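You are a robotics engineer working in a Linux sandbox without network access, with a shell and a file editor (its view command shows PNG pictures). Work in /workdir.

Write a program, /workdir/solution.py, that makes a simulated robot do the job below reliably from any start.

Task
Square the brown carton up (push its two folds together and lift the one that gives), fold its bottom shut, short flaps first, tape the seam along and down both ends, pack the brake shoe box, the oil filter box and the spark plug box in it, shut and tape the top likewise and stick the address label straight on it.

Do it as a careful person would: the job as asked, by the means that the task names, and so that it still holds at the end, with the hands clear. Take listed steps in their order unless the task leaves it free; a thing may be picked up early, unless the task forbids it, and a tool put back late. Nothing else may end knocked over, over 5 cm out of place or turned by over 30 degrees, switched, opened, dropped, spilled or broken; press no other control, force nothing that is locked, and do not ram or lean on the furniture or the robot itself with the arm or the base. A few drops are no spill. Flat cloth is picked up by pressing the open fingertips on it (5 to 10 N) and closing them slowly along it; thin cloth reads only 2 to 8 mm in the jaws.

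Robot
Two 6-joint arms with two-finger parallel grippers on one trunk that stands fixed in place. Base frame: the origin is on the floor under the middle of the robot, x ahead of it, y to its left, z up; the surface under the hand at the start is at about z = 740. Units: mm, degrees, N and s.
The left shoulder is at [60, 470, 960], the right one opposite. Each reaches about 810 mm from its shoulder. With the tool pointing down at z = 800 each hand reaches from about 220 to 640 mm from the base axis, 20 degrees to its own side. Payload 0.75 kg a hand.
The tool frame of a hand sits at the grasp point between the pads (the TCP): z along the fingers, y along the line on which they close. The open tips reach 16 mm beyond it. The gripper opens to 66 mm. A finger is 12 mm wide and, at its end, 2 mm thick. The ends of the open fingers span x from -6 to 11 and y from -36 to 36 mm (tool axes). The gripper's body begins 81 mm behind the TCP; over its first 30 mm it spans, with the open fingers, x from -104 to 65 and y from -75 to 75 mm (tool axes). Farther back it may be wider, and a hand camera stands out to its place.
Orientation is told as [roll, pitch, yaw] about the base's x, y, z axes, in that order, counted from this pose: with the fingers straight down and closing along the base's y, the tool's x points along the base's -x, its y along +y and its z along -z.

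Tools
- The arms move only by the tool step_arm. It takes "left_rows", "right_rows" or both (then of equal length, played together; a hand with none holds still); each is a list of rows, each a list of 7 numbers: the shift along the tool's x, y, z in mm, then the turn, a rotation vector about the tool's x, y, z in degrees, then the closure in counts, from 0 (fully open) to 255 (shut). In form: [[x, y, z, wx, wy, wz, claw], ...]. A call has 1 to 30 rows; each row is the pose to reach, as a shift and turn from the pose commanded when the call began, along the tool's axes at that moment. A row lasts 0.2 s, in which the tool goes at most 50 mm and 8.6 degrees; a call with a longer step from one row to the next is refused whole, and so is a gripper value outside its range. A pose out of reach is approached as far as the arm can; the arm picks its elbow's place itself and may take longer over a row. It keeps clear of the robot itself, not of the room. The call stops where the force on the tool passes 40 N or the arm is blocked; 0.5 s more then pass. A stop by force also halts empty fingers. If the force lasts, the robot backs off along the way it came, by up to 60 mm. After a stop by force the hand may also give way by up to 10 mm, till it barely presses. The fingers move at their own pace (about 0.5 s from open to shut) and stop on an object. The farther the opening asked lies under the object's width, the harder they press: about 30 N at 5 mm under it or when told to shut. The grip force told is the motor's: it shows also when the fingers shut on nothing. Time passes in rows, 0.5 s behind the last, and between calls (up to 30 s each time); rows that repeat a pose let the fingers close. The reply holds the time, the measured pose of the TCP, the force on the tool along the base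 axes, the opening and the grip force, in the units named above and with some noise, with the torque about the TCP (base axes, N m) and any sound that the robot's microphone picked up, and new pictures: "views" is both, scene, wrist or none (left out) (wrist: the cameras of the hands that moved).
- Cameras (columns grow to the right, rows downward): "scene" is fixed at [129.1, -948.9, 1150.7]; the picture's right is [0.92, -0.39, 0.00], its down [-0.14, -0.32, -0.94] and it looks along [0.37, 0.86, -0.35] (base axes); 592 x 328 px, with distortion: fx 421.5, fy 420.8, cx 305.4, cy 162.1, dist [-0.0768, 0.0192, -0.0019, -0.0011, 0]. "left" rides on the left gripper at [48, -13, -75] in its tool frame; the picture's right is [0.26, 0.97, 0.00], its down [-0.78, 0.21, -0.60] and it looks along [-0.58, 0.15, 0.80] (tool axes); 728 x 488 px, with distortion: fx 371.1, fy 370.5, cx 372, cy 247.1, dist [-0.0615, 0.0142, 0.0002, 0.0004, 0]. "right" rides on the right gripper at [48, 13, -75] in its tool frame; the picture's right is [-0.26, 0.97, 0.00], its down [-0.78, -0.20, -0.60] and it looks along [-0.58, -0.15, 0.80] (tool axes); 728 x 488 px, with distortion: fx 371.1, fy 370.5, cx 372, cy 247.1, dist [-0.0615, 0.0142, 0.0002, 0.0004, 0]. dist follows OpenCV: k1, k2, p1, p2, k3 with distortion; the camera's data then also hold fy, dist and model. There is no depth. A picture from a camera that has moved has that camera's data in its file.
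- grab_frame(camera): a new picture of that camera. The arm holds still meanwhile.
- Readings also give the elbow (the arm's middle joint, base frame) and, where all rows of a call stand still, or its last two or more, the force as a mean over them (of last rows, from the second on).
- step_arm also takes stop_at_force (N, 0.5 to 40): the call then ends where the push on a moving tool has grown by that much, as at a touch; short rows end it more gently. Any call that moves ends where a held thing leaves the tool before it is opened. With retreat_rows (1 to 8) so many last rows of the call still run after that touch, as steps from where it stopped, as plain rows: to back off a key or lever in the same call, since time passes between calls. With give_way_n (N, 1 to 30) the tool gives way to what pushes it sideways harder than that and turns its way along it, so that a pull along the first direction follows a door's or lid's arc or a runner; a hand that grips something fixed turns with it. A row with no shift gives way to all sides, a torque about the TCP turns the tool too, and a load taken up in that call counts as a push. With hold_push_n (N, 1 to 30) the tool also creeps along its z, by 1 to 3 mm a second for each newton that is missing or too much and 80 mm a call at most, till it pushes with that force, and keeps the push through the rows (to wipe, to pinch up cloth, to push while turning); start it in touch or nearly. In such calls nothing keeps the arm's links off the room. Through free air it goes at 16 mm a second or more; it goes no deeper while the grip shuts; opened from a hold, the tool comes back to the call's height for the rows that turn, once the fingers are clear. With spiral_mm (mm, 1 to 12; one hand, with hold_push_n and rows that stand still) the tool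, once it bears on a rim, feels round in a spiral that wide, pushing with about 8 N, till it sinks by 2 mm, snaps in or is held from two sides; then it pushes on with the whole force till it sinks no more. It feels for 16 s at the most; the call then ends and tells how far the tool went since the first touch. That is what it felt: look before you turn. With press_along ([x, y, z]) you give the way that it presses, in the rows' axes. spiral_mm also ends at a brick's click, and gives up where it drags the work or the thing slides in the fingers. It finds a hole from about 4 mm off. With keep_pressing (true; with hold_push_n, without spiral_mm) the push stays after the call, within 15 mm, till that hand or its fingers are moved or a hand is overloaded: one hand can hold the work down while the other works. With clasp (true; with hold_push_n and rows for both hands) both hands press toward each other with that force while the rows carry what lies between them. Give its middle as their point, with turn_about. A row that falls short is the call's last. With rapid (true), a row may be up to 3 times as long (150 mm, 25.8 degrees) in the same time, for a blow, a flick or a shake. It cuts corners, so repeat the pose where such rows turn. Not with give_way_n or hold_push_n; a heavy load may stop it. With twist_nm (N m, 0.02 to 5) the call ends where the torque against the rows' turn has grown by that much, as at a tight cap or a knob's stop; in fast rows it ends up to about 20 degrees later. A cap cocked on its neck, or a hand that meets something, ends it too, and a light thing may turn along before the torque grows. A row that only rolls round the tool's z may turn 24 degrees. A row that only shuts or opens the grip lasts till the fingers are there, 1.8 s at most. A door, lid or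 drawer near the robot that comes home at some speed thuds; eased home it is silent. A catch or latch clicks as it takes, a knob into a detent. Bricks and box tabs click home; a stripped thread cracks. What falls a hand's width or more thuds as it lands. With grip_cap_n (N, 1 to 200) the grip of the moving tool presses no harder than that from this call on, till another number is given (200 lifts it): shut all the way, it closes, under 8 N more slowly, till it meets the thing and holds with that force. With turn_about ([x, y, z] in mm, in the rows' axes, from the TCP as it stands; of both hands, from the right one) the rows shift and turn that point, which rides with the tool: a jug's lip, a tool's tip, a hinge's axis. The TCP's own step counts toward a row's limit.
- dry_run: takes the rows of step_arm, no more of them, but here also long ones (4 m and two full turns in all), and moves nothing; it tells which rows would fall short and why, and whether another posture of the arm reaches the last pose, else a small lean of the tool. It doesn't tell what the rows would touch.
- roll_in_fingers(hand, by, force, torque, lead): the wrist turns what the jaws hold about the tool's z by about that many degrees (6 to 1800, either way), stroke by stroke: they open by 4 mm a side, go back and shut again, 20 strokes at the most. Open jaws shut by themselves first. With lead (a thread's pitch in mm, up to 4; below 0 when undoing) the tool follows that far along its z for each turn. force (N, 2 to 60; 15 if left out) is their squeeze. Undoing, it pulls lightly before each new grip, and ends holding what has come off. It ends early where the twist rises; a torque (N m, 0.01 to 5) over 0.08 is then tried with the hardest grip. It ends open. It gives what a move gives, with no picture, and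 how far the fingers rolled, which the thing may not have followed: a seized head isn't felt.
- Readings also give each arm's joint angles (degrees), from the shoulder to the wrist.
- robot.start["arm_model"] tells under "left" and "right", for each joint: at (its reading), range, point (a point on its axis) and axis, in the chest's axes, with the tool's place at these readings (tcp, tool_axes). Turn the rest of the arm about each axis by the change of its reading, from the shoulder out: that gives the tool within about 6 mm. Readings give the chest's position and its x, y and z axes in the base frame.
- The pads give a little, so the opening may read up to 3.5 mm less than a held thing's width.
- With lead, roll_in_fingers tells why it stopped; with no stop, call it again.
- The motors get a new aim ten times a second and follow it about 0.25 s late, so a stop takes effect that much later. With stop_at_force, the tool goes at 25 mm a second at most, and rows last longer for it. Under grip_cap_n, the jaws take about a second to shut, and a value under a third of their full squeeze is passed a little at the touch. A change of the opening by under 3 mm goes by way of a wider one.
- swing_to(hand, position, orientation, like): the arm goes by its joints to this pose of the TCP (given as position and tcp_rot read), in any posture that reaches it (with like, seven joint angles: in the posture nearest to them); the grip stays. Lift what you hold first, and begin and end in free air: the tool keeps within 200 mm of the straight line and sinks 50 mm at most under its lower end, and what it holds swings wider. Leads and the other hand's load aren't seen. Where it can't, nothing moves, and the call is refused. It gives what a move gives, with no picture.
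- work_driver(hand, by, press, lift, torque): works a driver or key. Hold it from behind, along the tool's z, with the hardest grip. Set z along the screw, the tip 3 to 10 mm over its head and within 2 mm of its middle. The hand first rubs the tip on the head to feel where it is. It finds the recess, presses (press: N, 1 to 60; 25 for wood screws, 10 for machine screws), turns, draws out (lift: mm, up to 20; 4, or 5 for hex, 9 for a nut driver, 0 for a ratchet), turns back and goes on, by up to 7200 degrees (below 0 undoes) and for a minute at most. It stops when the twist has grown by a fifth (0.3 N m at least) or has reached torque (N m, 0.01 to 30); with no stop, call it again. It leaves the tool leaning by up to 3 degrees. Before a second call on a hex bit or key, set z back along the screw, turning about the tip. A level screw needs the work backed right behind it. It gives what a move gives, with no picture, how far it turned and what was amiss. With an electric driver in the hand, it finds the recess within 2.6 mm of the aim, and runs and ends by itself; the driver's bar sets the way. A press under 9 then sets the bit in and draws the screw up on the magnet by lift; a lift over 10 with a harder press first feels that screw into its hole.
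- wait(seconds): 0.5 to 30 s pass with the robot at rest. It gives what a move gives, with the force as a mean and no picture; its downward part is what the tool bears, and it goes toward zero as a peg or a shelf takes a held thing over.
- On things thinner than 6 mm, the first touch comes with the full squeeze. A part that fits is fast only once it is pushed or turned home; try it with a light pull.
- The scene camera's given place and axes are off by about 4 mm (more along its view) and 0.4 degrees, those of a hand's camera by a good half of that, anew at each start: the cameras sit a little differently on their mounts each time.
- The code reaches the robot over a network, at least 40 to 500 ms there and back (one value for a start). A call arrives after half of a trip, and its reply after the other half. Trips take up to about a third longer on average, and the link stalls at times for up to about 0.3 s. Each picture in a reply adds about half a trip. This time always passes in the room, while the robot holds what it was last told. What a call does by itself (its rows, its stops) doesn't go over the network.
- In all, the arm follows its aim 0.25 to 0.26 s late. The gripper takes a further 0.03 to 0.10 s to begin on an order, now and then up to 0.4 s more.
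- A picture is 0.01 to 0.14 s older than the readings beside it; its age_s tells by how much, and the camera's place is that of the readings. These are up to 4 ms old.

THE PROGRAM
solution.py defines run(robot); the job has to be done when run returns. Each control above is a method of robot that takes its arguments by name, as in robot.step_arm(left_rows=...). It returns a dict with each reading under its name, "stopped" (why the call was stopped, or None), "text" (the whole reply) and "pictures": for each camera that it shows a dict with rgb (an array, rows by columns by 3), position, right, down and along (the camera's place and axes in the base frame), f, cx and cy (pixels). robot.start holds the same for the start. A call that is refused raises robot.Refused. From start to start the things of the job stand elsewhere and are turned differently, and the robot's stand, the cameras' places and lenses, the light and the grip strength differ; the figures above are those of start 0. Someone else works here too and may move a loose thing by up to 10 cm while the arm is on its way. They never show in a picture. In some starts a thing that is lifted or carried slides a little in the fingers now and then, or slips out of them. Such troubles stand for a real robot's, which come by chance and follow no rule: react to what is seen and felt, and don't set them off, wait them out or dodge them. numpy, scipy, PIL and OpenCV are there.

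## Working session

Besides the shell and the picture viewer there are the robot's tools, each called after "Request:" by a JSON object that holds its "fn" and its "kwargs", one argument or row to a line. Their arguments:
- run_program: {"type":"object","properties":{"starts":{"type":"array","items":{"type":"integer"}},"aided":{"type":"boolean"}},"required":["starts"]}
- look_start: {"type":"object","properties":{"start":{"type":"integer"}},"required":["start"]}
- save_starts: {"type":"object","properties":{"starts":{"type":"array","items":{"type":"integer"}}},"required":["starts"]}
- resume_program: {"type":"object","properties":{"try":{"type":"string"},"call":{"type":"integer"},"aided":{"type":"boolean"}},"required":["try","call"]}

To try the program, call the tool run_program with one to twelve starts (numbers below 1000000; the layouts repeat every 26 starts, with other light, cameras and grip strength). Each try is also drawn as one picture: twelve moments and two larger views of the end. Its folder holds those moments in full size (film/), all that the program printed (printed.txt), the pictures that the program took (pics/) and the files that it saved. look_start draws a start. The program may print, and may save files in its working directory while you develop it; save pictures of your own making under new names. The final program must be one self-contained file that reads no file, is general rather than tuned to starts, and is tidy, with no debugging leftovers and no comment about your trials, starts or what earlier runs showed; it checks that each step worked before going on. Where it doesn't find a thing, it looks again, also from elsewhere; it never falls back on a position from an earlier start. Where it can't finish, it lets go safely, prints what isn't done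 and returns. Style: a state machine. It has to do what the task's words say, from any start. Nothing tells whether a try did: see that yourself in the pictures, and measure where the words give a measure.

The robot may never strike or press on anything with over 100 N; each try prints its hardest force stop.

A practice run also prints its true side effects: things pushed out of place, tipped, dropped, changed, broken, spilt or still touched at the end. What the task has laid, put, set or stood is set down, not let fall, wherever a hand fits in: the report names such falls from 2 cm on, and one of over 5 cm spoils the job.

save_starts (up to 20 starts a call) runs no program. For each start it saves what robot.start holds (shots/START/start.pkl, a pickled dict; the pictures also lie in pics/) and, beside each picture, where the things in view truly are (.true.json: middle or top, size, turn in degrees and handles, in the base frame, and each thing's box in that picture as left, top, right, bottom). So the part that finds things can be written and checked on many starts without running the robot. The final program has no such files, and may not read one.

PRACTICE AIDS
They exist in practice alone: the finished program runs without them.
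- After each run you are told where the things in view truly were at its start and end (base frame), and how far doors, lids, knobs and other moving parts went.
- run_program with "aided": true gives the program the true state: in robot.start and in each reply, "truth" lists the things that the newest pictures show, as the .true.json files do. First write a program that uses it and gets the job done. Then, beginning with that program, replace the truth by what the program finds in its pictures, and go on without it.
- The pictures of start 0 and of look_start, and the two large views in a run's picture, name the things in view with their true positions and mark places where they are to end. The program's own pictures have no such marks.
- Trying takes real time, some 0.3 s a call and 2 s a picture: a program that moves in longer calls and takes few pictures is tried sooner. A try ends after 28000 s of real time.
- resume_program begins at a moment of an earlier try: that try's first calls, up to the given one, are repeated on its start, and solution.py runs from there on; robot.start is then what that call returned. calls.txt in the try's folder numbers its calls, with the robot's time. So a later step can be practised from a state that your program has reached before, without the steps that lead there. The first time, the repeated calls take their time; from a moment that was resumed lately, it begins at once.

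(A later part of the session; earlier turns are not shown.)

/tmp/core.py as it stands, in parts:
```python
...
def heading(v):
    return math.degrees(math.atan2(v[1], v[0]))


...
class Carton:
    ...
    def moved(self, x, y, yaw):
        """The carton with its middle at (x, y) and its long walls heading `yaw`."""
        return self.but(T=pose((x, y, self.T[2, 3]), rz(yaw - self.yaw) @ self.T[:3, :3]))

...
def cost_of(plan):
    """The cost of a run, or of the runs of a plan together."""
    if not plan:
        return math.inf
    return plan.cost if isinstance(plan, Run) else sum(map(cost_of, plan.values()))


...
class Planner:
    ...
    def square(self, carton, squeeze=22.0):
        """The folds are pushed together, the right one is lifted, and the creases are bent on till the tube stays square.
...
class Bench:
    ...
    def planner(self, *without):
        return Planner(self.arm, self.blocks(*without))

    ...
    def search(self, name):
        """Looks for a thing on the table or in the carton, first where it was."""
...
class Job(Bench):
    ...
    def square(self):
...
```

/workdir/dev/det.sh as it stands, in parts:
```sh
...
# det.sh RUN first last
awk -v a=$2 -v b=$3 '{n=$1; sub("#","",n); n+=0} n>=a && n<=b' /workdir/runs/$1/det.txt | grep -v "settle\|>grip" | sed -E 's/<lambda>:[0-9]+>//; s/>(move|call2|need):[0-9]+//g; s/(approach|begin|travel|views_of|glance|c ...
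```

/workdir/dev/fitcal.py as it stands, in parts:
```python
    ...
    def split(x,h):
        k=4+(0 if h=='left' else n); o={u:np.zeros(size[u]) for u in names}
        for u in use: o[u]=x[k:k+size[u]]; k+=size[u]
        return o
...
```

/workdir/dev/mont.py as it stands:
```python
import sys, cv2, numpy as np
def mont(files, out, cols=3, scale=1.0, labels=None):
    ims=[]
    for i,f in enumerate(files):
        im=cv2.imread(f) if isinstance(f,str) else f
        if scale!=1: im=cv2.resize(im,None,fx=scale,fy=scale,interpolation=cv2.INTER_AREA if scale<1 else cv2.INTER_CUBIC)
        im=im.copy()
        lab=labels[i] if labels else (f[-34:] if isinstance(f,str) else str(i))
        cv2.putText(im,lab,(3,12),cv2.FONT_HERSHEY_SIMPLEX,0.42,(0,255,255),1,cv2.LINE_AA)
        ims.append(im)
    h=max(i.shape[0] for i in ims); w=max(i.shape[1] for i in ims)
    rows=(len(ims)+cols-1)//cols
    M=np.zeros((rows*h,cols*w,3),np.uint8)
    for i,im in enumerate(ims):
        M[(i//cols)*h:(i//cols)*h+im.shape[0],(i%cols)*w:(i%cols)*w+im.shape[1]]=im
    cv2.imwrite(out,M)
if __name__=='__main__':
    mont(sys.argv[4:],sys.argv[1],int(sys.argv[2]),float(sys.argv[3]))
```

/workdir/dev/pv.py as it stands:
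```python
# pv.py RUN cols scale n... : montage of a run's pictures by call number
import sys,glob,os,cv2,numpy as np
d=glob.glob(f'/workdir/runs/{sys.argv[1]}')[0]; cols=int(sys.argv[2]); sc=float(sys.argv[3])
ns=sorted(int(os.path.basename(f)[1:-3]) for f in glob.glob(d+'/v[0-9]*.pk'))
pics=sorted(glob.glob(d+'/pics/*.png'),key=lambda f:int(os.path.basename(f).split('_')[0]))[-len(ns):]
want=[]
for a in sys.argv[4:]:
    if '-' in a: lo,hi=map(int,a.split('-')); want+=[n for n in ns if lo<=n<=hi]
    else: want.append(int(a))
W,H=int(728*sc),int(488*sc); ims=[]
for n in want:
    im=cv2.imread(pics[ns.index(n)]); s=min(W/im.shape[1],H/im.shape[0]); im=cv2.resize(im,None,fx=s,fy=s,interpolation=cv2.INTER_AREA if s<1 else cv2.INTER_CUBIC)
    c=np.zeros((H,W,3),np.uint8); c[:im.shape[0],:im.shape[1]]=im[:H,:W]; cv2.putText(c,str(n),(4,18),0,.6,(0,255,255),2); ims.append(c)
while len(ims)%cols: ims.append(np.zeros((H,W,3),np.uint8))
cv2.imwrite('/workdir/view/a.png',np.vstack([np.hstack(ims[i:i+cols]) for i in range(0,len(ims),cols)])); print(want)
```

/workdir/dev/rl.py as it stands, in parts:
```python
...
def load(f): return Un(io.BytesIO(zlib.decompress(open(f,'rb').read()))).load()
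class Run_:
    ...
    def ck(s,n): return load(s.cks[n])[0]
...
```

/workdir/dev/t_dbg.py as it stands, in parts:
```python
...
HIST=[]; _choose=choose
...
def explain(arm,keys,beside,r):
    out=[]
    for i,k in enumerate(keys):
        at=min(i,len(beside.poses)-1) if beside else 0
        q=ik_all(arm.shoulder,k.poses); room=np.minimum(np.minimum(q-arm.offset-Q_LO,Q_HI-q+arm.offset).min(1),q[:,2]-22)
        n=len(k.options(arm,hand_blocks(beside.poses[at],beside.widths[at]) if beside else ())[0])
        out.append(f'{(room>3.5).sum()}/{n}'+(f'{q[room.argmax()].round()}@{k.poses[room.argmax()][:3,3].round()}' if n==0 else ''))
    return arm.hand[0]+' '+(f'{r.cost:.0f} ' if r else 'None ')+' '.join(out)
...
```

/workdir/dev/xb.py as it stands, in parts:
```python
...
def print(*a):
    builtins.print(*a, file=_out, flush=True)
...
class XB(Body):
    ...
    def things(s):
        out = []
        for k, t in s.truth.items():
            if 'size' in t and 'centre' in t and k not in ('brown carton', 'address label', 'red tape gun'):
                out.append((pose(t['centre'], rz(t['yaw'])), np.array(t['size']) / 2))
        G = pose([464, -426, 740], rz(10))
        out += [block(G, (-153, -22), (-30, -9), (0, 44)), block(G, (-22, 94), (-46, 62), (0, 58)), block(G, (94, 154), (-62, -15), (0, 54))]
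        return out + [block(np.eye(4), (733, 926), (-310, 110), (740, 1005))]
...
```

```bash
cd /workdir/dev; grep -n "ROBOT_STAND\|UNSEEN" ../fin/*.py | head -8; sed -n '/^def hand_balls/,/^class Room/p' ../fin/geo.py; grep -rh "would meet" ../runs/*/det.txt | cut -c1-200 | sort | uniq -c | sort -rn | head; cat > t_tmp.py <<'EOF'
from rl import *
R=Run_('061_start26')
v=load(R.d+'/v375.pk'); print(v['q'], v['tool']['left'][0].round(2))
EOF
python3 t_tmp.py; ls ../runs/061_start26/film | head -20
```

```text
../fin/eye.py:8:UNSEEN = [part((100, 900), (-900, 900), (TABLE, 830)), part((570, 900), (-550, 150), (TABLE, 1005))]
../fin/eye.py:145:    return LEAFLET.at(foot) if score > 8 else Thing(np.eye(4), [], UNSEEN[1:])
../fin/geo.py:67:ROBOT_STAND = block(np.eye(4), (-400, 168), (-700, 700), (700, 850))
../fin/geo.py:129:        return distances(points, [*blocks, ROBOT_STAND], within, -np.inf).min()
../fin/geo.py:147:        self.arm, self.blocks = arm, list(blocks) + [ROBOT_STAND]
../fin/job.py:212:        return distances(column, [*self.blocks(*self.packed), ROBOT_STAND], 165, -np.inf).min()
../fin/job.py:250:        gap = distances(rim, self.blocks(name) + self.carton.blocks() + [ROBOT_STAND], 70, -np.inf).min(1)
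../fin/job.py:401:        self.body.travel('right', PARK, UNSEEN, OPEN)
def hand_balls(width, skip):
    """The hand as balls, without the last `skip` mm of the fingertips."""
    found = [ball for part in HAND_PARTS for ball in balls(np.array(part, float).T)]
    for along in (1, 7, 14, 22, 32, 44, 58, 75):
        if along > skip:
            r, s = np.interp(along, FINGER_ALONG, FINGER_THICK) / 2, along / 73
            found += [(x, side * (width / 2 + 0.087 * along + r), 15 - along, r) for side in (-1, 1)
                      for x in np.linspace(r - 1.5 - 26.5 * s, 8.5 + 21.5 * s - r, 2 if along < 20 else 3)]
    return np.array(found)


def hand_blocks(T, width):
    fingers = [((-14, 18), (-width / 2 - 14, width / 2 + 14), (-20, 15)),
               ((-28, 30), (-width / 2 - 28, width / 2 + 28), (-78, -20))]
    return [block(T, *part) for part in HAND_PARTS + fingers]


def link_blocks(shoulder, q):
    _, P, _ = chain(shoulder, q)
    return [block(pose(a, aim(b - a, cross(b - a, EZ + 0.01))), (-r, r), (-r, r), (-20, np.linalg.norm(b - a) + 20))
            for a, b, r in ((P[1], P[2], 42), (P[2], P[3], 36))]


def distances(points, blocks, within, floor=TABLE):
    """Distance of each point to the floor or the nearest box, as far as it is under `within`."""
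    flat = points.reshape(-1, 3)
    lo, hi = flat.min(0) - within, flat.max(0) + within
    least = np.minimum(flat[:, 2] - floor, within)
    for T, half in blocks:
        span = np.abs(T[:3, :3]) @ half
        if (T[:3, 3] + span > lo).all() and (T[:3, 3] - span < hi).all():
            d = np.abs((flat - T[:3, 3]) @ T[:3, :3]) - half
            out = np.maximum(d, 0)
            deep = np.minimum(np.maximum(np.maximum(d[:, 0], d[:, 1]), d[:, 2]), 0)
            least = np.minimum(least, np.sqrt(np.einsum('ij,ij->i', out, out)) + deep)
    return least.reshape(points.shape[:-1])


LONG, WIDE, TALL, FLAP = 220.0, 150.0, 101.0, 76.0
LONG_SIDES, SHORT_SIDES = ('front', 'back'), ('left', 'right')
SIDES = LONG_SIDES + SHORT_SIDES
BOTTOM, TOP = -1, 1
ROBOT_STAND = block(np.eye(4), (-400, 168), (-700, 700), (700, 850))


class Carton:
    """The carton. Its frame lies in its middle: x along the long walls, y toward the top, z from front to back."""

    def __init__(self, T, shear=2.0, flaps=None):
        self.T, self.shear, self.walls = T, shear, {}
        self.flaps = {(side, end): 0.0 for side in SIDES for end in (BOTTOM, TOP)}
        self.flaps.update(flaps or {})

    def but(self, T=None, shear=None, flaps=None):
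        return Carton(self.T if T is None else T, self.shear if shear is None else shear, {**self.flaps, **(flaps or {})})

    def wall(self, side):
        """Frame in the middle of a wall's card: y toward the top, z outward."""
        if side not in self.walls:
            u = ry(-self.shear) @ EX
            at, out = (-WIDE / 2 * u, -EZ) if side in LONG_SIDES else (LONG / 2 * EX, cross(EY, u))
            sign = 1 if side in ('front', 'right') else -1
            self.walls[side] = self.T @ pose(sign * (at + 2 * out), aim(sign * out, EY))
        return self.walls[side]

    def flap(self, side, end, angle=None):
        """Frame on a flap's crease: y toward its free edge, z outward."""
        angle = self.flaps[side, end] if angle is None else angle
        crease = 50.8 if side in LONG_SIDES else 46.8
        return self.wall(side) @ pose((0, end * crease, 0), rz(90 - 90 * end) @ rx(-angle))

    def blocks(self, *without):
        """Its walls and flaps, leaving out the flaps named."""
        boxes = []
        for side in SIDES:
            half = LONG / 2 if side in LONG_SIDES else WIDE / 2
            boxes.append((self.wall(side), vec(half, TALL / 2, 1.5)))
            boxes += [(self.flap(side, end) @ pose(FLAP / 2 * EY), vec(half - 3, FLAP / 2, 1.5))
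                      for end in (BOTTOM, TOP) if (side, end) not in without]
        return boxes

    def folded(self, sides, end, angle):
        return self.but(flaps={(side, end): angle for side in sides})

    def facing(self, hand, sides=SIDES):
        """The one of these walls that looks most toward the hand's side."""
        return max(sides, key=lambda side: self.wall(side)[1, 2] * SHOULDER[hand][1, 3])

    def lowest(self):
        return min(T[2, 3] - np.abs(T[2, :3]) @ half for T, half in self.blocks())

    def contains(self, point):
        """Whether a point lies within its walls, at any height."""
        x, _, z = apply(inv(self.T), point)
        return self.shear > 60 and abs(self.T[2, 1]) > 0.9 and abs(x) < LONG / 2 and abs(z) < WIDE / 2

    def rise(self, T):
        """How high a thing at this pose is lifted to be clear."""
        return 130 if self.contains(T[:3, 3]) else 70

    def gap(self, blocks, within=60.0):
        """How far it is from these boxes and the robot's stand."""
        grid = np.array(list(itertools.product(np.linspace(-1, 1, 6), (-1, 0, 1), [0])))
        points = np.array([apply(T, grid * half) for T, half in self.blocks()])
        return distances(points, [*blocks, ROBOT_STAND], within, -np.inf).min()

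    def over_table(self, gap=0.0):
        return self.but(T=pose((TABLE + gap - self.lowest()) * EZ) @ self.T)

    def moved(self, x, y, yaw):
        """The carton with its middle at (x, y) and its long walls heading `yaw`."""
        return self.but(T=pose((x, y, self.T[2, 3]), rz(yaw - self.yaw) @ self.T[:3, :3]))

    @property
    def yaw(self):
        return heading(self.T[:3, 0])


class Room:
      2    TEXT left hand out of reach, approached as far as the arm can: row 6 (row 6: the arm would meet the robot's body; short by 7.0 mm and 0.0 degrees)
      1    TEXT left hand out of reach, approached as far as the arm can: row 5 (row 5: the arm would meet the robot's body; short by 3.0 mm and 0.0 degrees)
[ -52.2    7.2  130.3    9.5   48.  -147. ] [[  0.   -1.   -0.  250.1]
 [ -1.   -0.    0.2 271.4]
 [ -0.2  -0.   -1.  833.4]
 [  0.    0.    0.    1. ]]
00_0s.png
01_60s.png
02_139s.png
03_213s.png
04_296s.png
05_408s.png
06_550s.png
07_649s.png
08_770s.png
09_842s.png
10_972s.png
11_1076s.png
```

View /workdir/runs/061_start26/film.png

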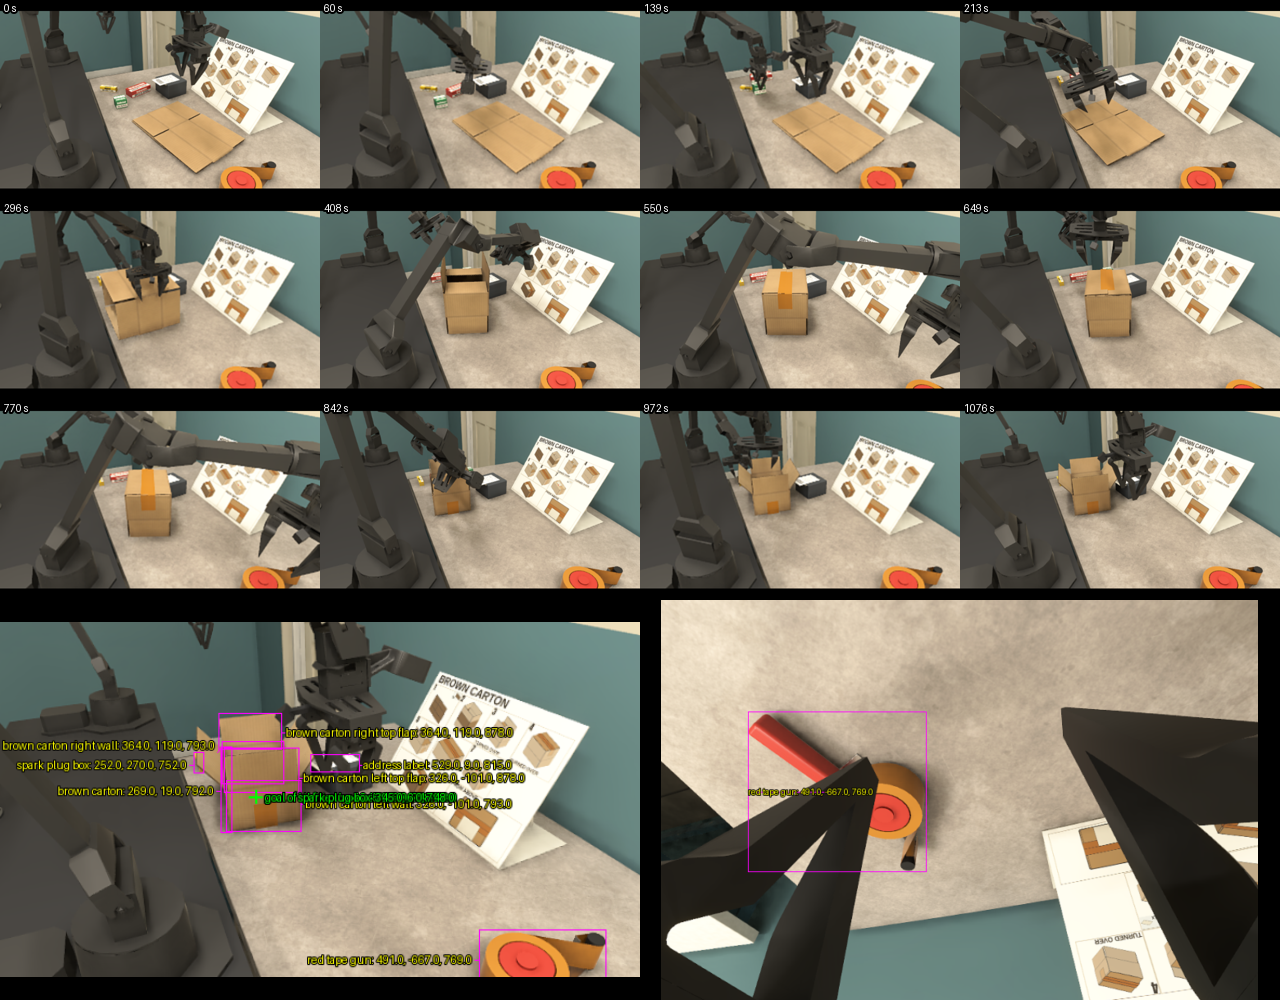

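```bash
cd /workdir/runs; for r in 059_* 060_* 061_start26 061_start36; do echo $r; grep -E ' hold |sight tape' $r/out.txt | python3 -c "
import sys,re
line=''
for l in sys.stdin:
    if 'hold' in l:
        h=list(map(float,re.search(r'\[(.*?)\]',l).group(1).split())); line+=f' {h[0]:.0f}/{h[2]:.0f}/{h[3]:.0f}'
    else:
        m=re.findall(r'\[(.*?)\]',l)
        if line: print('   ',line,' ->',l.split()[0],m[0],'|',m[1] if len(m)>1 else '', 'NONE' in l); line=''
"; done; cat /workdir/fin/obj.py | sed -n 1,73p
```

```text
059_start1
059_start14
059_start15
059_start18
059_start19
059_start23
059_start24
059_start25
059_start3
059_start4
059_start8
060_start0
060_start10
     -98/24/90 -99/24/91 -102/20/90 -100/18/92 -99/22/90 -100/24/91 -101/24/94  -> #159  341. -509. | -0.6 -3.4  0.1 False
     -96/24/89 -98/24/90 -97/20/91 -94/20/93 -92/24/92 -93/25/91 -98/24/94  -> #213  342. -509. | -0.7 -3.9  0.1 False
     -96/23/91 -99/23/93 -96/20/96 -96/20/96 -98/22/95 -98/23/93 -99/22/97  -> #265  341. -510. |  0.1 -3.9  0.1 False
     -101/24/90 -99/23/90 -98/20/92 -97/19/92 -96/22/91 -99/24/91 -100/23/94  -> #341  341. -509. |  0.3 -4.   0.4 False
060_start11
     -100/26/83 -99/27/84 -99/26/84 -99/27/84 -100/27/83 -100/27/83 -101/27/84  -> #195  451. -430. |  0.6 -1.   0.7 False
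     -99/25/83 -98/26/85 -100/25/86 -99/26/85 -100/27/85 -100/27/83 -101/26/84  -> #268  458. -431. |  0.  -1.2  0.2 False
     -97/27/82 -96/28/82 -97/28/83 -97/28/83 -97/28/83 -97/29/82 -98/29/83  -> #430  452. -429. | -0.2 -1.2  0.4 False
     -98/24/83 -97/26/83 -101/24/86 -101/23/86 -100/25/86 -98/27/85 -101/26/85  -> #483  456. -430. |  0.8 -0.5  1.1 False
     -101/26/83 -99/27/84 -100/27/84 -100/27/84 -100/27/83 -101/28/83 -102/28/84  -> #557  457. -427. |  1.  -0.5  0.  False
060_start5
     -99/21/90 -98/22/90 -101/18/91 -101/17/91 -98/20/90 -95/23/90 -102/20/92  -> #176  450. -480. | -2.9 -1.5  0.5 False
     -96/22/88 -96/23/89 -99/19/90 -99/16/91 -97/19/91 -94/23/90 -98/20/93  -> #250  454. -481. | -3.6 -0.8  0.2 False
     -96/22/88 -95/23/89 -98/20/90 -98/17/90 -97/22/88 -95/24/89 -100/21/92  -> #411  449. -481. | -3.  -1.7  0.2 False
     -101/21/89 -98/21/89 -100/19/90 -100/17/91 -94/20/90 -95/23/90 -101/20/92  -> #485  453. -480. | -1.7 -0.5  0.6 False
061_start26
     -101/21/100 -101/22/102 -105/16/104 -105/16/104 -104/15/105 -104/14/105 -102/22/101 -102/22/101 -104/21/106  -> #225  449. -644. | -54.2  72.1  34.9 True
     -103/22/99 -104/22/100 -104/17/103 -104/15/103 -105/21/100 -104/22/99 -106/21/105  -> #306  449. -644. | -42.2  23.1  10.9 True
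061_start36
     -98/22/94 -98/24/94 -100/20/96 -101/18/97 -102/16/98 -102/15/99 -100/24/94 -99/24/93 -101/23/97  -> #192  346. -512. |  0.3 -3.7 -0.3 False
     -103/22/95 -99/24/97 -100/18/100 -99/21/99 -101/23/98 -101/23/96 -104/22/99  -> #268  355. -500. | -48.2  20.5  17.3 True
     -101/22/93 -98/24/94 -99/20/96 -100/18/96 -101/16/97 -101/15/97 -99/23/95 -99/24/94 -100/23/96  -> #437  341. -511. |  0.4 -3.9  0.7 False
     -99/20/95 -96/23/96 -97/18/99 -94/16/101 -96/22/97 -95/23/96 -97/22/98  -> #516  355. -500. | -70.2   6.5  16.3 True
     -95/21/95 -94/22/96  -> #584  346. -511. |  0.2 -3.9  0.2 False


class Thing:
    """Something that stands on a level: its frame, the solids that show in pictures and the boxes that it fills.

    It counts as seen where the pictures show the share `sure` of its outline.
    """

    def __init__(self, T, looks, fills, sure=0.45):
        self.T, self.looks, self.fills, self.sure = T, looks, fills, sure

    def at(self, T):
        thing = copy.copy(self)
        thing.T = T
        return thing

    def shape(self):
        return [(self.T @ T, solid, colour) for T, solid, colour in self.looks]

    def blocks(self):
        return [(self.T @ T, half) for T, half in self.fills]


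def part(xs, ys, zs):
    return block(np.eye(4), xs, ys, zs)


class Box(Thing):
    def __init__(self, colour, length, width, height):
        x, y = (-length / 2, length / 2), (-width / 2, width / 2)
        looks = solids([part(x, y, (height * 0.6, height))], colour + '+white') + solids([part(x, y, (0, height * 0.6))])
        super().__init__(np.eye(4), looks, [part(x, y, (0, height))])
        self.colour, self.size = colour, vec(length, width, height)

    def rim(self):
        """Points round its foot."""
        return apply(self.T, np.array([(a, b, 0.3) for a in np.linspace(-0.5, 0.5, 7) for b in (-0.5, 0, 0.5)]) * self.size)

    def tumbled(self):
        """The box as it lies on its two largest faces."""
        a, b, c = sorted(self.size, reverse=True)
        return [Box(self.colour, a, b, c), Box(self.colour, a, c, b)]


BOXES = {'brake shoe box': Box('red', 116, 54, 34), 'oil filter box': Box('green', 50, 50, 40),
         'spark plug box': Box('yellow', 86, 24, 24)}

# The tape gun lies on its side: x toward its nose, z up. It runs along -y when its nose is down.
ROLLER, HANDLE_MIDDLE = vec(141, -51, 29), vec(-89.4, -16.3, 29)
GUN = Thing(np.eye(4),
            [(np.eye(4), drum(36.5, 10.2, 54.3, 6.3, 54), 'tape'), (np.eye(4), drum(36.5, 10.2, 35.4, 6.3, 55.5), 'red'),
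             (np.eye(4), prism([(82, 32), (126, -45), (127, -44), (83, 33)], 5, 53), 'tape'),
             (pose(HANDLE_MIDDLE), brick(66.4, 10.2, 18.6, 7.8), 'red'),
             *solids([part((120, 156), (-64, -18), (4, 54)), part((-30, 120), (-48, 0), (0, 4)), part((-24, 0), (-32, 0), (4, 46))])],
            [part((-156, -22), (-27, -5), (10, 48)), part((-22, 94), (-46, 64), (0, 58)), part((94, 154), (-63, -15), (0, 54))])


def gun_in_hand(hold):
    """The gun's frame in tool axes. `hold`: where the handle is gripped (along, across, up), its hang and its play."""
    along, across, up, hang, play = hold
    return inv(pose((along, HANDLE_MIDDLE[1] + across + 0.3 * play, up), rz(-play) @ ry(-hang) @ DOWN))


# The label lies on its feeder and juts out toward -y.
LABEL_LENGTH, LABEL_WIDTH, LABEL = 114.0, 76.0, pose((0, -27, 75), rz(90))
FEEDER = Thing(np.eye(4), solids([part((-38, 38), (-84, 30), (74.5, 75))], 'paper') + solids([part((-59, 59), (-54, 58), (40, 74))], 'dark'),
               [part((-60, 60), (-60, 60), (0, 75))], 0.3)
JUTTING_LABEL = Thing(np.eye(4), [], [part((-38, 38), (-84, -58), (68, 78))])
FLAT_LABEL = Thing(np.eye(4), solids([part((-57, 57), (-38, 38), (0, 0.5))], 'paper'), [])

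# The leaflet leans away from its lower edge, which runs along y.
LEAFLET = Thing(np.eye(4), [], [block(pose(0 * EX, ry(30)), (-5, 100), (-320, 320), (-10, 310))])
FLAT = Thing(np.eye(4), solids(Carton(pose(6.1 * EZ)).blocks(), 'card'), [])
```

```bash
cd /workdir/runs; for r in 061_start36 061_start26 060_start10 060_start11; do echo $r; grep -E 'lay_gun:[0-9]+>(move|leave_gun:[0-9]+>grip)' $r/det.txt | sed -E 's/<lambda>.*call2:[0-9]+//; s/p\[0. 0. 0.\]//' | cut -c1-170; done
```

```text
061_start36
187 t482  rows5   | r at[ 544. -495.  765.] lag[-1.3  2.1 -0.4]  F[-0.  0.  0.] w21.9
188 t488  rows22   | r at[ 380. -577.  698.] lag[11.  -7.1 11.4]  F[ 2. -2.  6.] w23.1
189 t493  rows21   | r at[ 269. -557.  751.] lag[ 4.8 -3.9  2.5]  F[ 0. -1.  5.] w21.9
190 t495  rows4   | r at[ 268. -557.  750.] lag[ 3.6 -3.8  1.9]  F[-1. -1.  3.] w66.0
263 t694  rows5   | r at[ 538. -483.  760.] lag[-2.3  0.9 -2.5]  F[2. 0. 0.] w21.8
264 t699  rows22   | r at[ 378. -567.  703.] lag[23.7 -6.  20.8]  F[-0.  2. 14.] w25.8
265 t704  rows21   | r at[ 268. -560.  749.] lag[ 6.4 -4.6  1.7]  F[1. 0. 2.] w15.8
266 t706  rows4   | r at[ 265. -560.  748.] lag[ 4.  -4.1  0.7]  F[-0.  1.  1.] w66.0
432 t1178  rows5   | r at[ 541. -490.  761.] lag[-3.2  4.  -4.5]  F[ 0.  1. -2.] w21.9
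433 t1183  rows22   | r at[ 375. -571.  690.] lag[ 5.5 -4.9  4. ]  F[ 4. -0.  1.] w23.0
434 t1188  rows21   | r at[ 264. -555.  751.] lag[-0.5 -1.9  2.7]  F[ 0. -1. 10.] w21.9
435 t1191  rows4   | r at[ 263. -555.  749.] lag[-2.3 -1.3  0.7]  F[-0.  0.  2.] w65.8
511 t1398  rows5   | r at[ 538. -482.  762.] lag[-3.1  2.4 -1.1]  F[ 0.  1. -0.] w21.8
512 t1403  rows22   | r at[ 378. -568.  696.] lag[ 16.3 -10.   11.9]  F[ 0. -0. 10.] w21.8
513 t1408  rows21   | r at[ 269. -555.  750.] lag[ 1.3 -2.1  2.4]  F[-1. -1.  2.] w11.4
514 t1411  rows4   | r at[ 266. -554.  747.] lag[-1.3 -1.6 -0.1]  F[-3. -0.  3.] w66.0
579 t1573  rows5   | r at[ 537. -481.  763.] lag[-2.3  0.8  0.5]  F[-0.  1.  0.] w21.8
580 t1578  rows21   | r at[ 380. -559.  692.] lag[ 7.5 -8.1  7.6]  F[ 4. -0.  3.] w23.0
581 t1583  rows21   | r at[ 276. -555.  750.] lag[ 5.9 -4.1  3.8]  F[-1. -1. 12.] w21.9
582 t1586  rows4   | r at[ 274. -555.  748.] lag[ 3.5 -4.   1.6]  F[ 1. -1.  2.] w66.0
061_start26
220 t532  rows6   | r at[ 630. -594.  762.] lag[ 1.  -0.4 -1.5]  F[1. 0. 0.] w22.0
221 t537  rows22   | r at[ 485. -732.  720.] lag[ 34.5 -18.8  38.3]  F[ 1.  2. 16.] w36.8
222 t542  rows21   | r at[ 370. -724.  750.] lag[ 1.1 -7.1  4.4]  F[-1. -3.  4.] w24.4
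223 t544  rows4   | r at[ 371. -721.  748.] lag[ 2.6 -3.5  2.4]  F[-1. -0.  3.] w66.0
301 t752  rows6   | r at[ 629. -590.  763.] lag[-0.2  2.6  0.3]  F[12. -4. -2.] w22.0
302 t757  rows22   | r at[ 480. -720.  712.] lag[28.6 -7.7 31.7]  F[ 1.  1. 18.] w25.6
303 t762  rows21   | r at[ 369. -726.  749.] lag[ 1.6 -7.   3.3]  F[-1. -1.  3.] w15.2
304 t764  rows4   | r at[ 370. -722.  747.] lag[ 3.  -3.4  1.3]  F[-1.  2.  2.] w66.0
060_start10
154 t389  rows6   | r at[ 535. -491.  762.] lag[-5.  -0.4 -2.5]  F[ 0. -1.  0.] w21.6
155 t394  rows22   | r at[ 379. -563.  691.] lag[ 4.6 -4.6  5. ]  F[ 5. -1.  0.] w21.8
156 t399  rows21   | r at[ 264. -556.  752.] lag[ 2.6 -2.   3.1]  F[-1.  1. 12.] w21.8
157 t401  rows4   | r at[ 262. -556.  750.] lag[ 0.  -2.1  1.1]  F[-1. -1.  2.] w65.8
208 t506  rows6   | r at[ 539. -488.  762.] lag[-1.8  3.6 -2.2]  F[ 1. -0. -1.] w21.6
209 t511  rows22   | r at[ 385. -561.  691.] lag[ 6.7 -3.5  3.4]  F[ 4. -1.  1.] w21.8
210 t516  rows21   | r at[ 268. -555.  751.] lag[ 4.2 -2.4  2.2]  F[-1. -0. 12.] w21.8
211 t518  rows4   | r at[ 266. -555.  749.] lag[ 1.4 -2.3  0.3]  F[-0.  0.  2.] w66.0
260 t621  rows6   | r at[ 535. -484.  761.] lag[-3.8  2.5 -2.4]  F[-1.  1.  0.] w21.6
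261 t626  rows22   | r at[ 371. -563.  688.] lag[ 6.4 -4.6  4.1]  F[ 4. -2.  1.] w21.8
262 t630  rows21   | r at[ 267. -556.  750.] lag[ 3.4 -2.2  2.5]  F[-1.  0. 10.] w21.8
263 t633  rows4   | r at[ 266. -555.  748.] lag[ 2.3 -1.7  0.9]  F[2. 0. 3.] w65.8
336 t817  rows6   | r at[ 535. -486.  761.] lag[-4.3  1.6 -2.6]  F[ 0. -0. -1.] w21.6
337 t822  rows22   | r at[ 381. -560.  690.] lag[ 5.1 -5.   4.7]  F[3. 0. 2.] w21.8
338 t827  rows21   | r at[ 265. -556.  752.] lag[ 2.3 -1.8  3.1]  F[-1.  1. 11.] w21.8
339 t830  rows4   | r at[ 263. -556.  750.] lag[ 0.2 -1.8  1.3]  F[-1. -1.  3.] w66.0
060_start11
190 t521  rows6   | r at[ 604. -478.  767.] lag[-2.  -1.4 -0.1]  F[18.  1. -0.] w21.8
191 t526  rows21   | r at[ 483. -500.  711.] lag[ 6.9 -0.1  7.3]  F[4. 1. 3.] w21.8
192 t531  rows21   | r at[ 365. -460.  755.] lag[-2.5 -0.9  3. ]  F[-9. -3. 10.] w21.8
193 t532  rows4   | r at[ 367. -459.  753.] lag[-0.3  0.3  0.5]  F[-3. -1.  1.] w66.0
263 t729  rows6   | r at[ 607. -464.  766.] lag[ 3.5 -0.8  2.3]  F[18.  1. -0.] w21.8
264 t734  rows21   | r at[ 488. -487.  711.] lag[14.4  0.2 11.7]  F[4. 1. 3.] w21.8
265 t739  rows21   | r at[ 373. -462.  755.] lag[ 6.1 -2.1  3.7]  F[-10.  -2.   9.] w21.8
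266 t741  rows4   | r at[ 375. -461.  753.] lag[ 8.  -0.9  2.2]  F[-6. -1.  3.] w65.8
425 t1191  rows6   | r at[ 603. -476.  765.] lag[-2.3 -1.1 -1.5]  F[18.  1. -1.] w21.8
426 t1196  rows21   | r at[ 489. -499.  715.] lag[ 7.  -1.7  9. ]  F[2. 0. 5.] w21.8
427 t1201  rows21   | r at[ 369. -460.  757.] lag[-0.5 -1.1  3.5]  F[-10.  -2.  11.] w21.8
428 t1202  rows4   | r at[ 371. -459.  754.] lag[ 0.7 -0.3  0.7]  F[-6. -1.  3.] w65.6
478 t1321  rows6   | r at[ 604. -465.  763.] lag[-0.3  3.  -1.5]  F[18.  1. -1.] w21.8
479 t1326  rows21   | r at[ 484. -489.  710.] lag[10.8  2.7  9.7]  F[2. 1. 3.] w21.8
480 t1331  rows21   | r at[ 370. -460.  753.] lag[2.9 0.  1.8]  F[-12.  -2.  13.] w21.8
481 t1333  rows4   | r at[ 372. -459.  751.] lag[ 4.9  0.9 -0. ]  F[-6. -1.  2.] w65.8
552 t1531  rows6   | r at[ 608. -473.  765.] lag[ 2.4  2.9 -1.9]  F[17.  1. -1.] w21.8
553 t1536  rows21   | r at[ 487. -498.  712.] lag[11.5  1.6  9.1]  F[5. 1. 4.] w21.8
554 t1541  rows21   | r at[ 371. -460.  755.] lag[ 3.9 -0.8  2.2]  F[-11.  -2.  13.] w21.8
555 t1543  rows4   | r at[ 372. -459.  752.] lag[ 5.6  1.  -0.6]  F[-5. -2.  2.] w66.0
```

```bash
cd /workdir/dev; cat > t_tmp.py <<'EOF'
from rl import *
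exec(open('t_dbg.py').read().split("def load(n,st)")[1].split('\n',1)[1].split('def run_until_fail')[0],sys.modules['rl'].__dict__)
import rl
for name,n in (('061_start27',138),('061_start39',127)):
    R=Run_(name); J=R.ck(n); P=J.planner(); k=J.carton
    print(name,k.T[:2,3],k.yaw,{a[:5]:(*b.T[:2,3].round().tolist(),round(heading(b.T[:3,0]))) for a,b in J.things.items()})
    rl.HIST.clear(); print(cost_of(P.square(k)))
    for h in rl.HIST: print('  ',rl.explain(*h)[:330])
    for yaw in (-93,-87):
      for dx in (-40,-20,-10,0,10,20): print(yaw,dx,[f'{cost_of(P.square(k.moved(k.T[0,3]+dx,k.T[1,3]+dy,yaw))):.0f}' for dy in (-60,-40,-20,-10,0,10,20,40)])
EOF
python3 t_tmp.py; grep -h "grasp" ../runs/061_start26/calls.txt | head -2; head -c 600 ../runs/061_start26/calls.txt
```

```text
061_start27 [ 393.5 -169.9] -92.98015324393985 {'tape ': (517.0, -663.0, 18), 'label': (615.0, -22.0, -96), 'oil f': (583.0, 183.0, 11), 'addre': (615.0, -22.0, -96), 'leafl': (755.0, -330.0, -10), 'spark': (550.0, 289.0, 0), 'brake': (394.0, 313.0, 0)}
inf
-93 -40 ['19', '19', '19', '19', '19', '19', '18', '18']
-93 -20 ['18', '18', '18', '18', '18', '18', '18', '18']
-93 -10 ['18', '18', '18', '18', '18', '18', '18', '18']
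-93 0 ['inf', 'inf', 'inf', 'inf', 'inf', 'inf', '17', 'inf']
-93 10 ['inf', 'inf', 'inf', 'inf', 'inf', 'inf', 'inf', 'inf']
-93 20 ['inf', 'inf', 'inf', 'inf', 'inf', 'inf', 'inf', 'inf']
-87 -40 ['20', '20', '19', '19', '19', '19', '19', '19']
-87 -20 ['19', '19', '19', '19', '19', '19', '19', '18']
-87 -10 ['19', '18', '18', '18', '18', '18', '18', '18']
-87 0 ['18', '18', '18', '18', '18', '18', '18', '18']
-87 10 ['18', '18', '18', '18', '18', '18', '18', 'inf']
-87 20 ['inf', 'inf', 'inf', 'inf', 'inf', 'inf', 'inf', 'inf']
061_start39 [ 332.1 -211.6] -92.79643196421038 {'tape ': (435.0, -564.0, -8), 'label': (499.0, 61.0, -95), 'oil f': (286.0, 295.0, -2), 'addre': (499.0, 61.0, -95), 'leafl': (611.0, -210.0, 0), 'brake': (410.0, 290.0, 89), 'spark': (310.0, 190.0, 30)}
inf
   l None 1/1 1/1 1/1 1/1 1/1 1/1 1/1 1/1 1/1 1/1 1/1 1/1 1/1 1/1 0/0[ -53.   34.   87.  -75.   33. -173.]@[335. -80. 908.] 1/1 1/1 1/1 1/1 1/1
   l None 1/1 1/0[-49.  45.  96. -85.  30.  28.]@[346.  -5. 752.] 1/0[-49.  46.  94. -83.  29.  26.]@[345. -14. 752.] 1/0[-49.  46.  94. -83.  29.  26.]@[345. -14. 752.] 1/0[-49.  46.  94. -83.  29.  26.]@[345. -14. 752.] 1/0[-49.  46.  94. -83.  29.  26.]@[345. -14. 752.] 1/0[-49.  46.  94. -83.  29.  26.]@[345. -14. 752.] 1/0[-49
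   r 7 1/1 1/1 1/1 1/1 1/1 1/1 1/1 1/1 1/1 1/1 1/1 1/1 1/1 1/1 1/1 1/1 1/1 1/1 1/1 1/1
   l None 1/1 1/1 1/1 1/1 1/1 1/1 1/1 1/1 1/1 1/1 1/1 1/1 1/1 1/1 0/0[ -55.   32.   91.  -79.   31. -170.]@[313. -78. 908.] 1/1 1/1 1/1 1/1 1/1
   l None 1/1 1/0[-51.  43. 100. -90.  28.  33.]@[324.  -4. 752.] 1/0[-51.  44.  98. -89.  28.  31.]@[323. -13. 752.] 1/0[-51.  44.  98. -89.  28.  31.]@[323. -13. 752.] 1/0[-51.  44.  98. -89.  28.  31.]@[323. -13. 752.] 1/0[-51.  44.  98. -89.  28.  31.]@[323. -13. 752.] 1/0[-51.  44.  98. -89.  28.  31.]@[323. -13. 752.] 1/0[-51
   r 11 1/1 1/1 1/1 1/1 1/1 1/1 1/1 1/1 1/1 1/1 1/1 1/1 1/1 1/1 1/1 1/1 1/1 1/1 1/1 1/1
   l None 1/0[ -47.   42.   95.  -77.   32. -159.]@[361.  -1. 780.] 1/0[ -47.   46.   93.  -81.   31. -155.]@[361.  -6. 752.] 1/0[ -48.   47.   91.  -80.   30. -157.]@[360. -15. 752.] 1/0[ -48.   47.   91.  -80.   30. -157.]@[360. -15. 752.] 1/0[ -48.   47.   91.  -80.   30. -157.]@[360. -15. 752.] 1/0[ -48.   47.   91.  -80.   30.
   l None 1/1 1/0[-47.  47.  91. -79.  31.  24.]@[368.  -6. 752.] 1/0[-47.  48.  89. -78.  31.  22.]@[367. -15. 752.] 1/0[-47.  48.  89. -78.  31.  22.]@[367. -15. 752.] 1/0[-47.  48.  89. -78.  31.  22.]@[367. -15. 752.] 1/0[-47.  48.  89. -78.  31.  22.]@[367. -15. 752.] 1/0[-47.  48.  89. -78.  31.  22.]@[367. -15. 752.] 1/0[-47
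   r 10 1/1 1/1 1/1 1/1 1/1 1/1 1/1 1/1 1/1 1/1 1/1 1/1 1/1 1/1 1/1 1/1 1/1 1/1 1/1 1/1
-93 -40 ['inf', 'inf', 'inf', 'inf', 'inf', 'inf', 'inf', 'inf']
-93 -20 ['inf', 'inf', 'inf', 'inf', 'inf', 'inf', 'inf', 'inf']
-93 -10 ['inf', 'inf', 'inf', 'inf', '33', '27', '25', 'inf']
-93 0 ['inf', 'inf', 'inf', 'inf', 'inf', '31', '32', 'inf']
-93 10 ['inf', 'inf', 'inf', 'inf', 'inf', '32', '30', 'inf']
-93 20 ['inf', 'inf', 'inf', 'inf', 'inf', 'inf', '55', 'inf']
-87 -40 ['inf', 'inf', 'inf', 'inf', 'inf', 'inf', 'inf', 'inf']
-87 -20 ['inf', 'inf', 'inf', 'inf', 'inf', 'inf', 'inf', 'inf']
-87 -10 ['48', '71', '55', '49', '43', '25', 'inf', 'inf']
-87 0 ['inf', 'inf', 'inf', 'inf', '122', '26', 'inf', 'inf']
-87 10 ['inf', 'inf', 'inf', 'inf', 'inf', '32', 'inf', 'inf']
-87 20 ['inf', 'inf', 'inf', 'inf', 'inf', '32', 'inf', 'inf']
1 2.1 s step_arm
2 3.0 s swing_to
3 8.1 s step_arm
4 9.1 s swing_to
5 9.2 s grab_frame
6 11.7 s step_arm
7 11.9 s grab_frame
8 16.6 s step_arm
9 16.8 s grab_frame
10 22.0 s step_arm
11 22.2 s grab_frame
12 25.9 s step_arm
13 26.0 s grab_frame
14 29.5 s step_arm
15 29.7 s grab_frame
16 34.6 s step_arm
17 39.3 s step_arm
18 43.7 s step_arm
19 43.9 s grab_frame
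20 46.0 s step_arm
21 46.1 s grab_frame
22 52.7 s step_arm
23 52.8 s grab_frame
24 54.9 s step_arm
25 55.1 s grab_frame
26 59.6 s step_arm
27 59.8 s grab_frame
28 66.3 s step_arm
29 66.5 s grab_frame
30 70.9 s step_arm
31 71.1 s grab_frame
```

```bash
cd /workdir/dev; ls ../runs/061_start36/v5[2-6]*; sed -n '/^527 /,/^562 /p' ../runs/061_start36/det.txt | sed -E 's/<lambda>:[0-9]+>//; s/>call2:[0-9]+//' | cut -c1-190; python3 pv.py 061_start36 3 0.8 526-563
```

```text
../runs/061_start36/v520.pk
../runs/061_start36/v521.pk
../runs/061_start36/v523.pk
../runs/061_start36/v525.pk
../runs/061_start36/v526.pk
../runs/061_start36/v528.pk
../runs/061_start36/v529.pk
../runs/061_start36/v532.pk
../runs/061_start36/v539.pk
../runs/061_start36/v542.pk
../runs/061_start36/v560.pk
../runs/061_start36/v562.pk
../runs/061_start36/v563.pk
../runs/061_start36/v565.pk
527 t1436 take_label:2388>views_of:1794>begin:1774>travel:716 rows5   | l at[441. 115. 917.] lag[2.9 1.9 0.6] p[0. 0. 0.] F[ 7. -6. -0.] w65.5
530 t1444 take_label:2396>approach:1823>begin:1774>travel:716 rows25   | l at[444. 178. 825.] lag[-0.7  1.5  1. ] p[0. 0. 0.] F[ 1. -0.  2.] w25.5
531 t1450 take_label:2396>approach:1823>begin:1774>travel:716 rows25   | l at[433.  70. 829.] lag[-0.2 -0.8  2. ] p[0. 0. 0.] F[ 0. -2.  3.] w25.5
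533 t1452 take_label:2398>move:664 rows4   | l at[458.  72. 817.] lag[-0.3 -0.2  2.3] p[0. 0. 0.] F[-2.  5.  5.] w25.5
534 t1453 take_label:2399>settle:745 rows1   | l at[458.  73. 814.] lag[-0.4  1.7 -1.4] p[0. 0. 0.] F[-2.  5.  4.] w25.5
535 t1454 take_label:2399>settle:745 rows1   | l at[459.  71. 814.] lag[ 0.1 -0.3 -0.7] p[0. 0. 0.] F[-4.  5.  4.] w25.5
536 t1456 take_label:2400>move:664 rows8   | l at[490.  72. 813.] lag[-0.6 -2.1 -1.6] p[0. 0. 0.] F[-4.  4.  3.] w25.5
537 t1458 take_label:2401>grip:694>move:664 rows4   | l at[490.  72. 813.] lag[-0.4 -2.1 -1.9] p[0. 0. 0.] F[-5.  5.  2.] w3.7
538 t1463 take_label:2402>move:664 rows22   | l at[496.  72. 912.] lag[ 0.5 -1.4 -2.9] p[0. 0. 0.] F[-1. -3. -4.] w0.2
  #539 label 0.00 n0 shift [0. 0.] 0.0
#539 t1463 cpu177 == stick_label
540 t1470 stick_label:2416>approach:1823>begin:1774>travel:716 rows26   | l at[487.  78. 989.] lag[-0.9 -0.4 -1.8] p[0. 0. 0.] F[-4.  4. -1.] w0.2
541 t1476 stick_label:2416>approach:1823>begin:1774>travel:716 rows25   | l at[383. -53. 946.] lag[-0.1 -0.7  1.3] p[0. 0. 0.] F[-10.   9.   0.] w0.2
543 t1481 stick_label:2417>move:664 rows19   | l at[382. -54. 858.] lag[-0.9 -2.   7.4] p[0. 0. 0.] F[-8. 10.  7.] w0.2
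544 t1483 stick_label:2419>grip:694>move:664 rows4   | l at[383. -53. 853.] lag[-0.2 -1.5  2.7] p[0. 0. 0.] F[-8.  8.  3.] w12.1
545 t1486 stick_label:2420>travel:716 rows14   | r at[ 371. -106.  874.] lag[ 1.3 -1.5  0.1] p[0. 0. 0.] F[-4. -5.  0.] w0.0
546 t1487 stick_label:2421>settle:745 rows1   | r at[ 370. -104.  873.] lag[ 0.5  0.  -0.5] p[0. 0. 0.] F[-4. -3.  0.] w0.0
547 t1490 stick_label:2422>move:664 rows10   | r at[ 369. -103.  847.] lag[-0.5  1.2  2.5] p[ 0.  0. -8.] F[-3. -2. 12.] w0.0
548 t1494 stick_label:2423>move:664 rows16   | l at[398.  10. 849.] lag[-0.2  1.1 -1. ] p[0. 0. 0.] F[ 9. -7. -6.] w12.2
549 t1498 stick_label:2423>move:664 rows16   | l at[403.  33. 903.] lag[-1.7  0.1 -1.4] p[0. 0. 0.] F[ 9. -7. -4.] w12.2
550 t1501 stick_label:2424>move:664 rows9   | r at[ 367. -105.  872.] lag[-2.7 -0.7 -1.6] p[0. 0. 0.] F[-0. -0. -4.] w0.0
#550 t1501 cpu178 == press_label
551 t1505 press_label:2428>park:1784>travel:716 rows19   | l at[ 326.  473. 1026.] lag[-0.1  0.6 -0.6] p[0. 0. 0.] F[ 4. -0.  2.] w12.2
552 t1508 press_label:2428>park:1784>travel:716 rows12   | r at[ 331. -471. 1021.] lag[ 2.3 -0.6 -1.1] p[0. 0. 0.] F[ 3.  1. -2.] w0.0
553 t1513 press_label:2431>begin:1774>travel:716 rows16   | r at[376. -77. 866.] lag[-0.8 -0.1 -3. ] p[0. 0. 0.] F[-6. -8. -0.] w0.0
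554 t1518 press_label:2432>move:664 rows18   | r at[376. -77. 867.] lag[-0.8  0.3 -2.1] p[0. 0. 0.] F[-0.  1. -4.] w0.0
555 t1520 press_label:2431>begin:1774>travel:716 rows3   | r at[384. -51. 868.] lag[-0.2 -2.8 -0.9] p[0. 0. 0.] F[-7. -9. -0.] w0.0
556 t1524 press_label:2432>move:664 rows18   | r at[384. -50. 867.] lag[ 0.1 -1.8 -1.6] p[0. 0. 0.] F[ 0.  0. -4.] w0.0
557 t1527 press_label:2431>begin:1774>travel:716 rows7   | r at[ 363. -135.  868.] lag[ 1.4 -1.  -0.3] p[0. 0. 0.] F[ 4.  6. -1.] w0.0
558 t1532 press_label:2432>move:664 rows18   | r at[ 363. -136.  868.] lag[ 1.3 -1.4 -0.5] p[0. 0. 0.] F[ 0.  1. -5.] w0.0
559 t1536 press_label:2433>glance:1801>views_of:1794>begin:1774>travel:716 rows18   | l at[342.  18. 970.] lag[-1.3 -1.3  1.8] p[0. 0. 0.] F[-5.  7. -2.] w65.6
561 t1541 press_label:2433>glance:1801>views_of:1794>begin:1774>travel:716 rows12   | r at[ 342. -255.  968.] lag[-0.8 -1.2 -0.3] p[0. 0. 0.] F[6. 5. 0.] w65.6
  #563 fit_carton r0.0 0.82 n394 moved [ 1.  -5.6] -0 (397,-123,-104) back[ 4.4 -3.8  0.3] front[ 4.2 -2.6  0.3] rt 90/90 lt 90/90 bt 90/90 ft 90/90 shear 89/89
  #563 label 0.61 n140 shift [14.6  1.6] -6.2
#563 t1541 cpu182 == finish
564 t1545 finish:2444>take_gun:2033>close_in:1870>begin:1774>travel:716 rows12   | r at[ 345. -541.  825.] lag[-0.7 -4.4 -0.1] p[0. 0. 0.] F[-0. -0.  2.] w65.6
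  #565 sight tape [ 427. -509.][ 2.1 -2.9  0.9] 
566 t1548 finish:2444>take_gun:2034>move:664 rows5   | r at[ 343. -538.  789.] lag[-0.8 -2.2 -0. ] p[0. 0. 0.] F[-0. -0.  2.] w54.6
567 t1549 finish:2444>take_gun:2035>settle:745 rows1   | r at[ 343. -534.  789.] lag[-1.1  1.1 -0.8] p[0. 0. 0.] F[-4.  0.  1.] w54.6
568 t1550 finish:2444>take_gun:2035>settle:745 rows1   | r at[ 344. -536.  789.] lag[-0.5 -0.3 -0.4] p[0. 0. 0.] F[-6.  1.  1.] w54.6
569 t1552 finish:2444>take_gun:2036>move:664 rows6   | r at[ 346. -535.  754.] lag[1.4 0.3 0. ] p[0. 0. 0.] F[1. 0. 3.] w54.6
570 t1553 finish:2444>take_gun:2037>grip:694>move:664 rows4   | r at[ 346. -535.  753.] lag[ 2.   0.2 -0.6] p[0. 0. 0.] F[ 0. -0.  4.] w21.9
571 t1559 finish:2444>take_gun:2042>move:664 rows26   | r at[ 409. -528.  994.] lag[-0.2 -0.8 -3.9] p[0. 0. 0.] F[ 0.  0. -8.] w21.8
572 t1562 finish:2444>take_gun:2044>move:664 rows9   | r at[ 431. -525. 1074.] lag[-0.4 -0.  -4.2] p[0. 0. 0.] F[ 2. -1. -9.] w21.8
  #573 hold [-94.6   0.8  20.8  95.1  -0.9] 0.65 n179 [ 3.4 -6.8  3.2]
574 t1567 finish:2445>lay_gun:2066>carry_gun:2060>move:664 rows13   | r at[ 540. -484.  790.] lag[-0.2 -1.3 -2.7] p[0. 0. 0.] F[-8. -1. -7.] w21.8
575 t1568 finish:2445>lay_gun:2066>carry_gun:2061>settle:745 rows1   | r at[ 540. -476.  791.] lag[ 0.6  6.1 -1.2] p[0. 0. 0.] F[ 2.  1. -8.] w21.8
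576 t1569 finish:2445>lay_gun:2066>carry_gun:2061>settle:745 rows1   | r at[ 538. -484.  790.] lag[-2.1 -1.9 -3. ] p[0. 0. 0.] F[10.  0. -3.] w21.8
577 t1570 finish:2445>lay_gun:2066>carry_gun:2061>settle:745 rows1   | r at[ 541. -483.  795.] lag[ 0.7 -0.7  2.4] p[0. 0. 0.] F[-8.  1. -7.] w21.8
  #578 hold [-94.4   0.6  21.5  95.6  -0.7] 0.71 n183 [ 3.5 -6.3  1.4]
579 t1573 finish:2445>lay_gun:2068>move:664 rows5   | r at[ 537. -481.  763.] lag[-2.3  0.8  0.5] p[0. 0. 0.] F[-0.  1.  0.] w21.8
580 t1578 finish:2445>lay_gun:2070>move:664 rows21   | r at[ 380. -559.  692.] lag[ 7.5 -8.1  7.6] p[0. 0. 0.] F[ 4. -0.  3.] w23.0
581 t1583 finish:2445>lay_gun:2070>move:664 rows21   | r at[ 276. -555.  750.] lag[ 5.9 -4.1  3.8] p[0. 0. 0.] F[-1. -1. 12.] w21.9
582 t1586 finish:2445>lay_gun:2071>leave_gun:2078>grip:694>move:664 rows4   | r at[ 274. -555.  748.] lag[ 3.5 -4.   1.6] p[0. 0. 0.] F[ 1. -1.  2.] w66.0
583 t1588 finish:2445>lay_gun:2071>leave_gun:2079>move:664 rows7   | r at[ 272. -554.  829.] lag[ 1.9 -2.5  2.3] p[0. 0. 0.] F[-1.  0. -4.] w66.0
  #584 sight tape [ 346. -511.][ 0.2 -3.9  0.2] 
#584 t1588 cpu185 == finish
585 t1592 finish:2447>park:1784>travel:716 rows16   | l at[ 327.  470. 1025.] lag[ 0.5 -2.2 -2.1] p[0. 0. 0.] F[5. 0. 2.] w65.6
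586 t1595 finish:2447>park:1784>travel:716 rows7   | r at[ 329. -471. 1023.] lag[ 0.4 -0.3  0.7] p[0. 0. 0.] F[ 0. -1. -3.] w66.0
#586 t1595 cpu185 END
[526, 528, 529, 532, 539, 542, 560, 562, 563]
```

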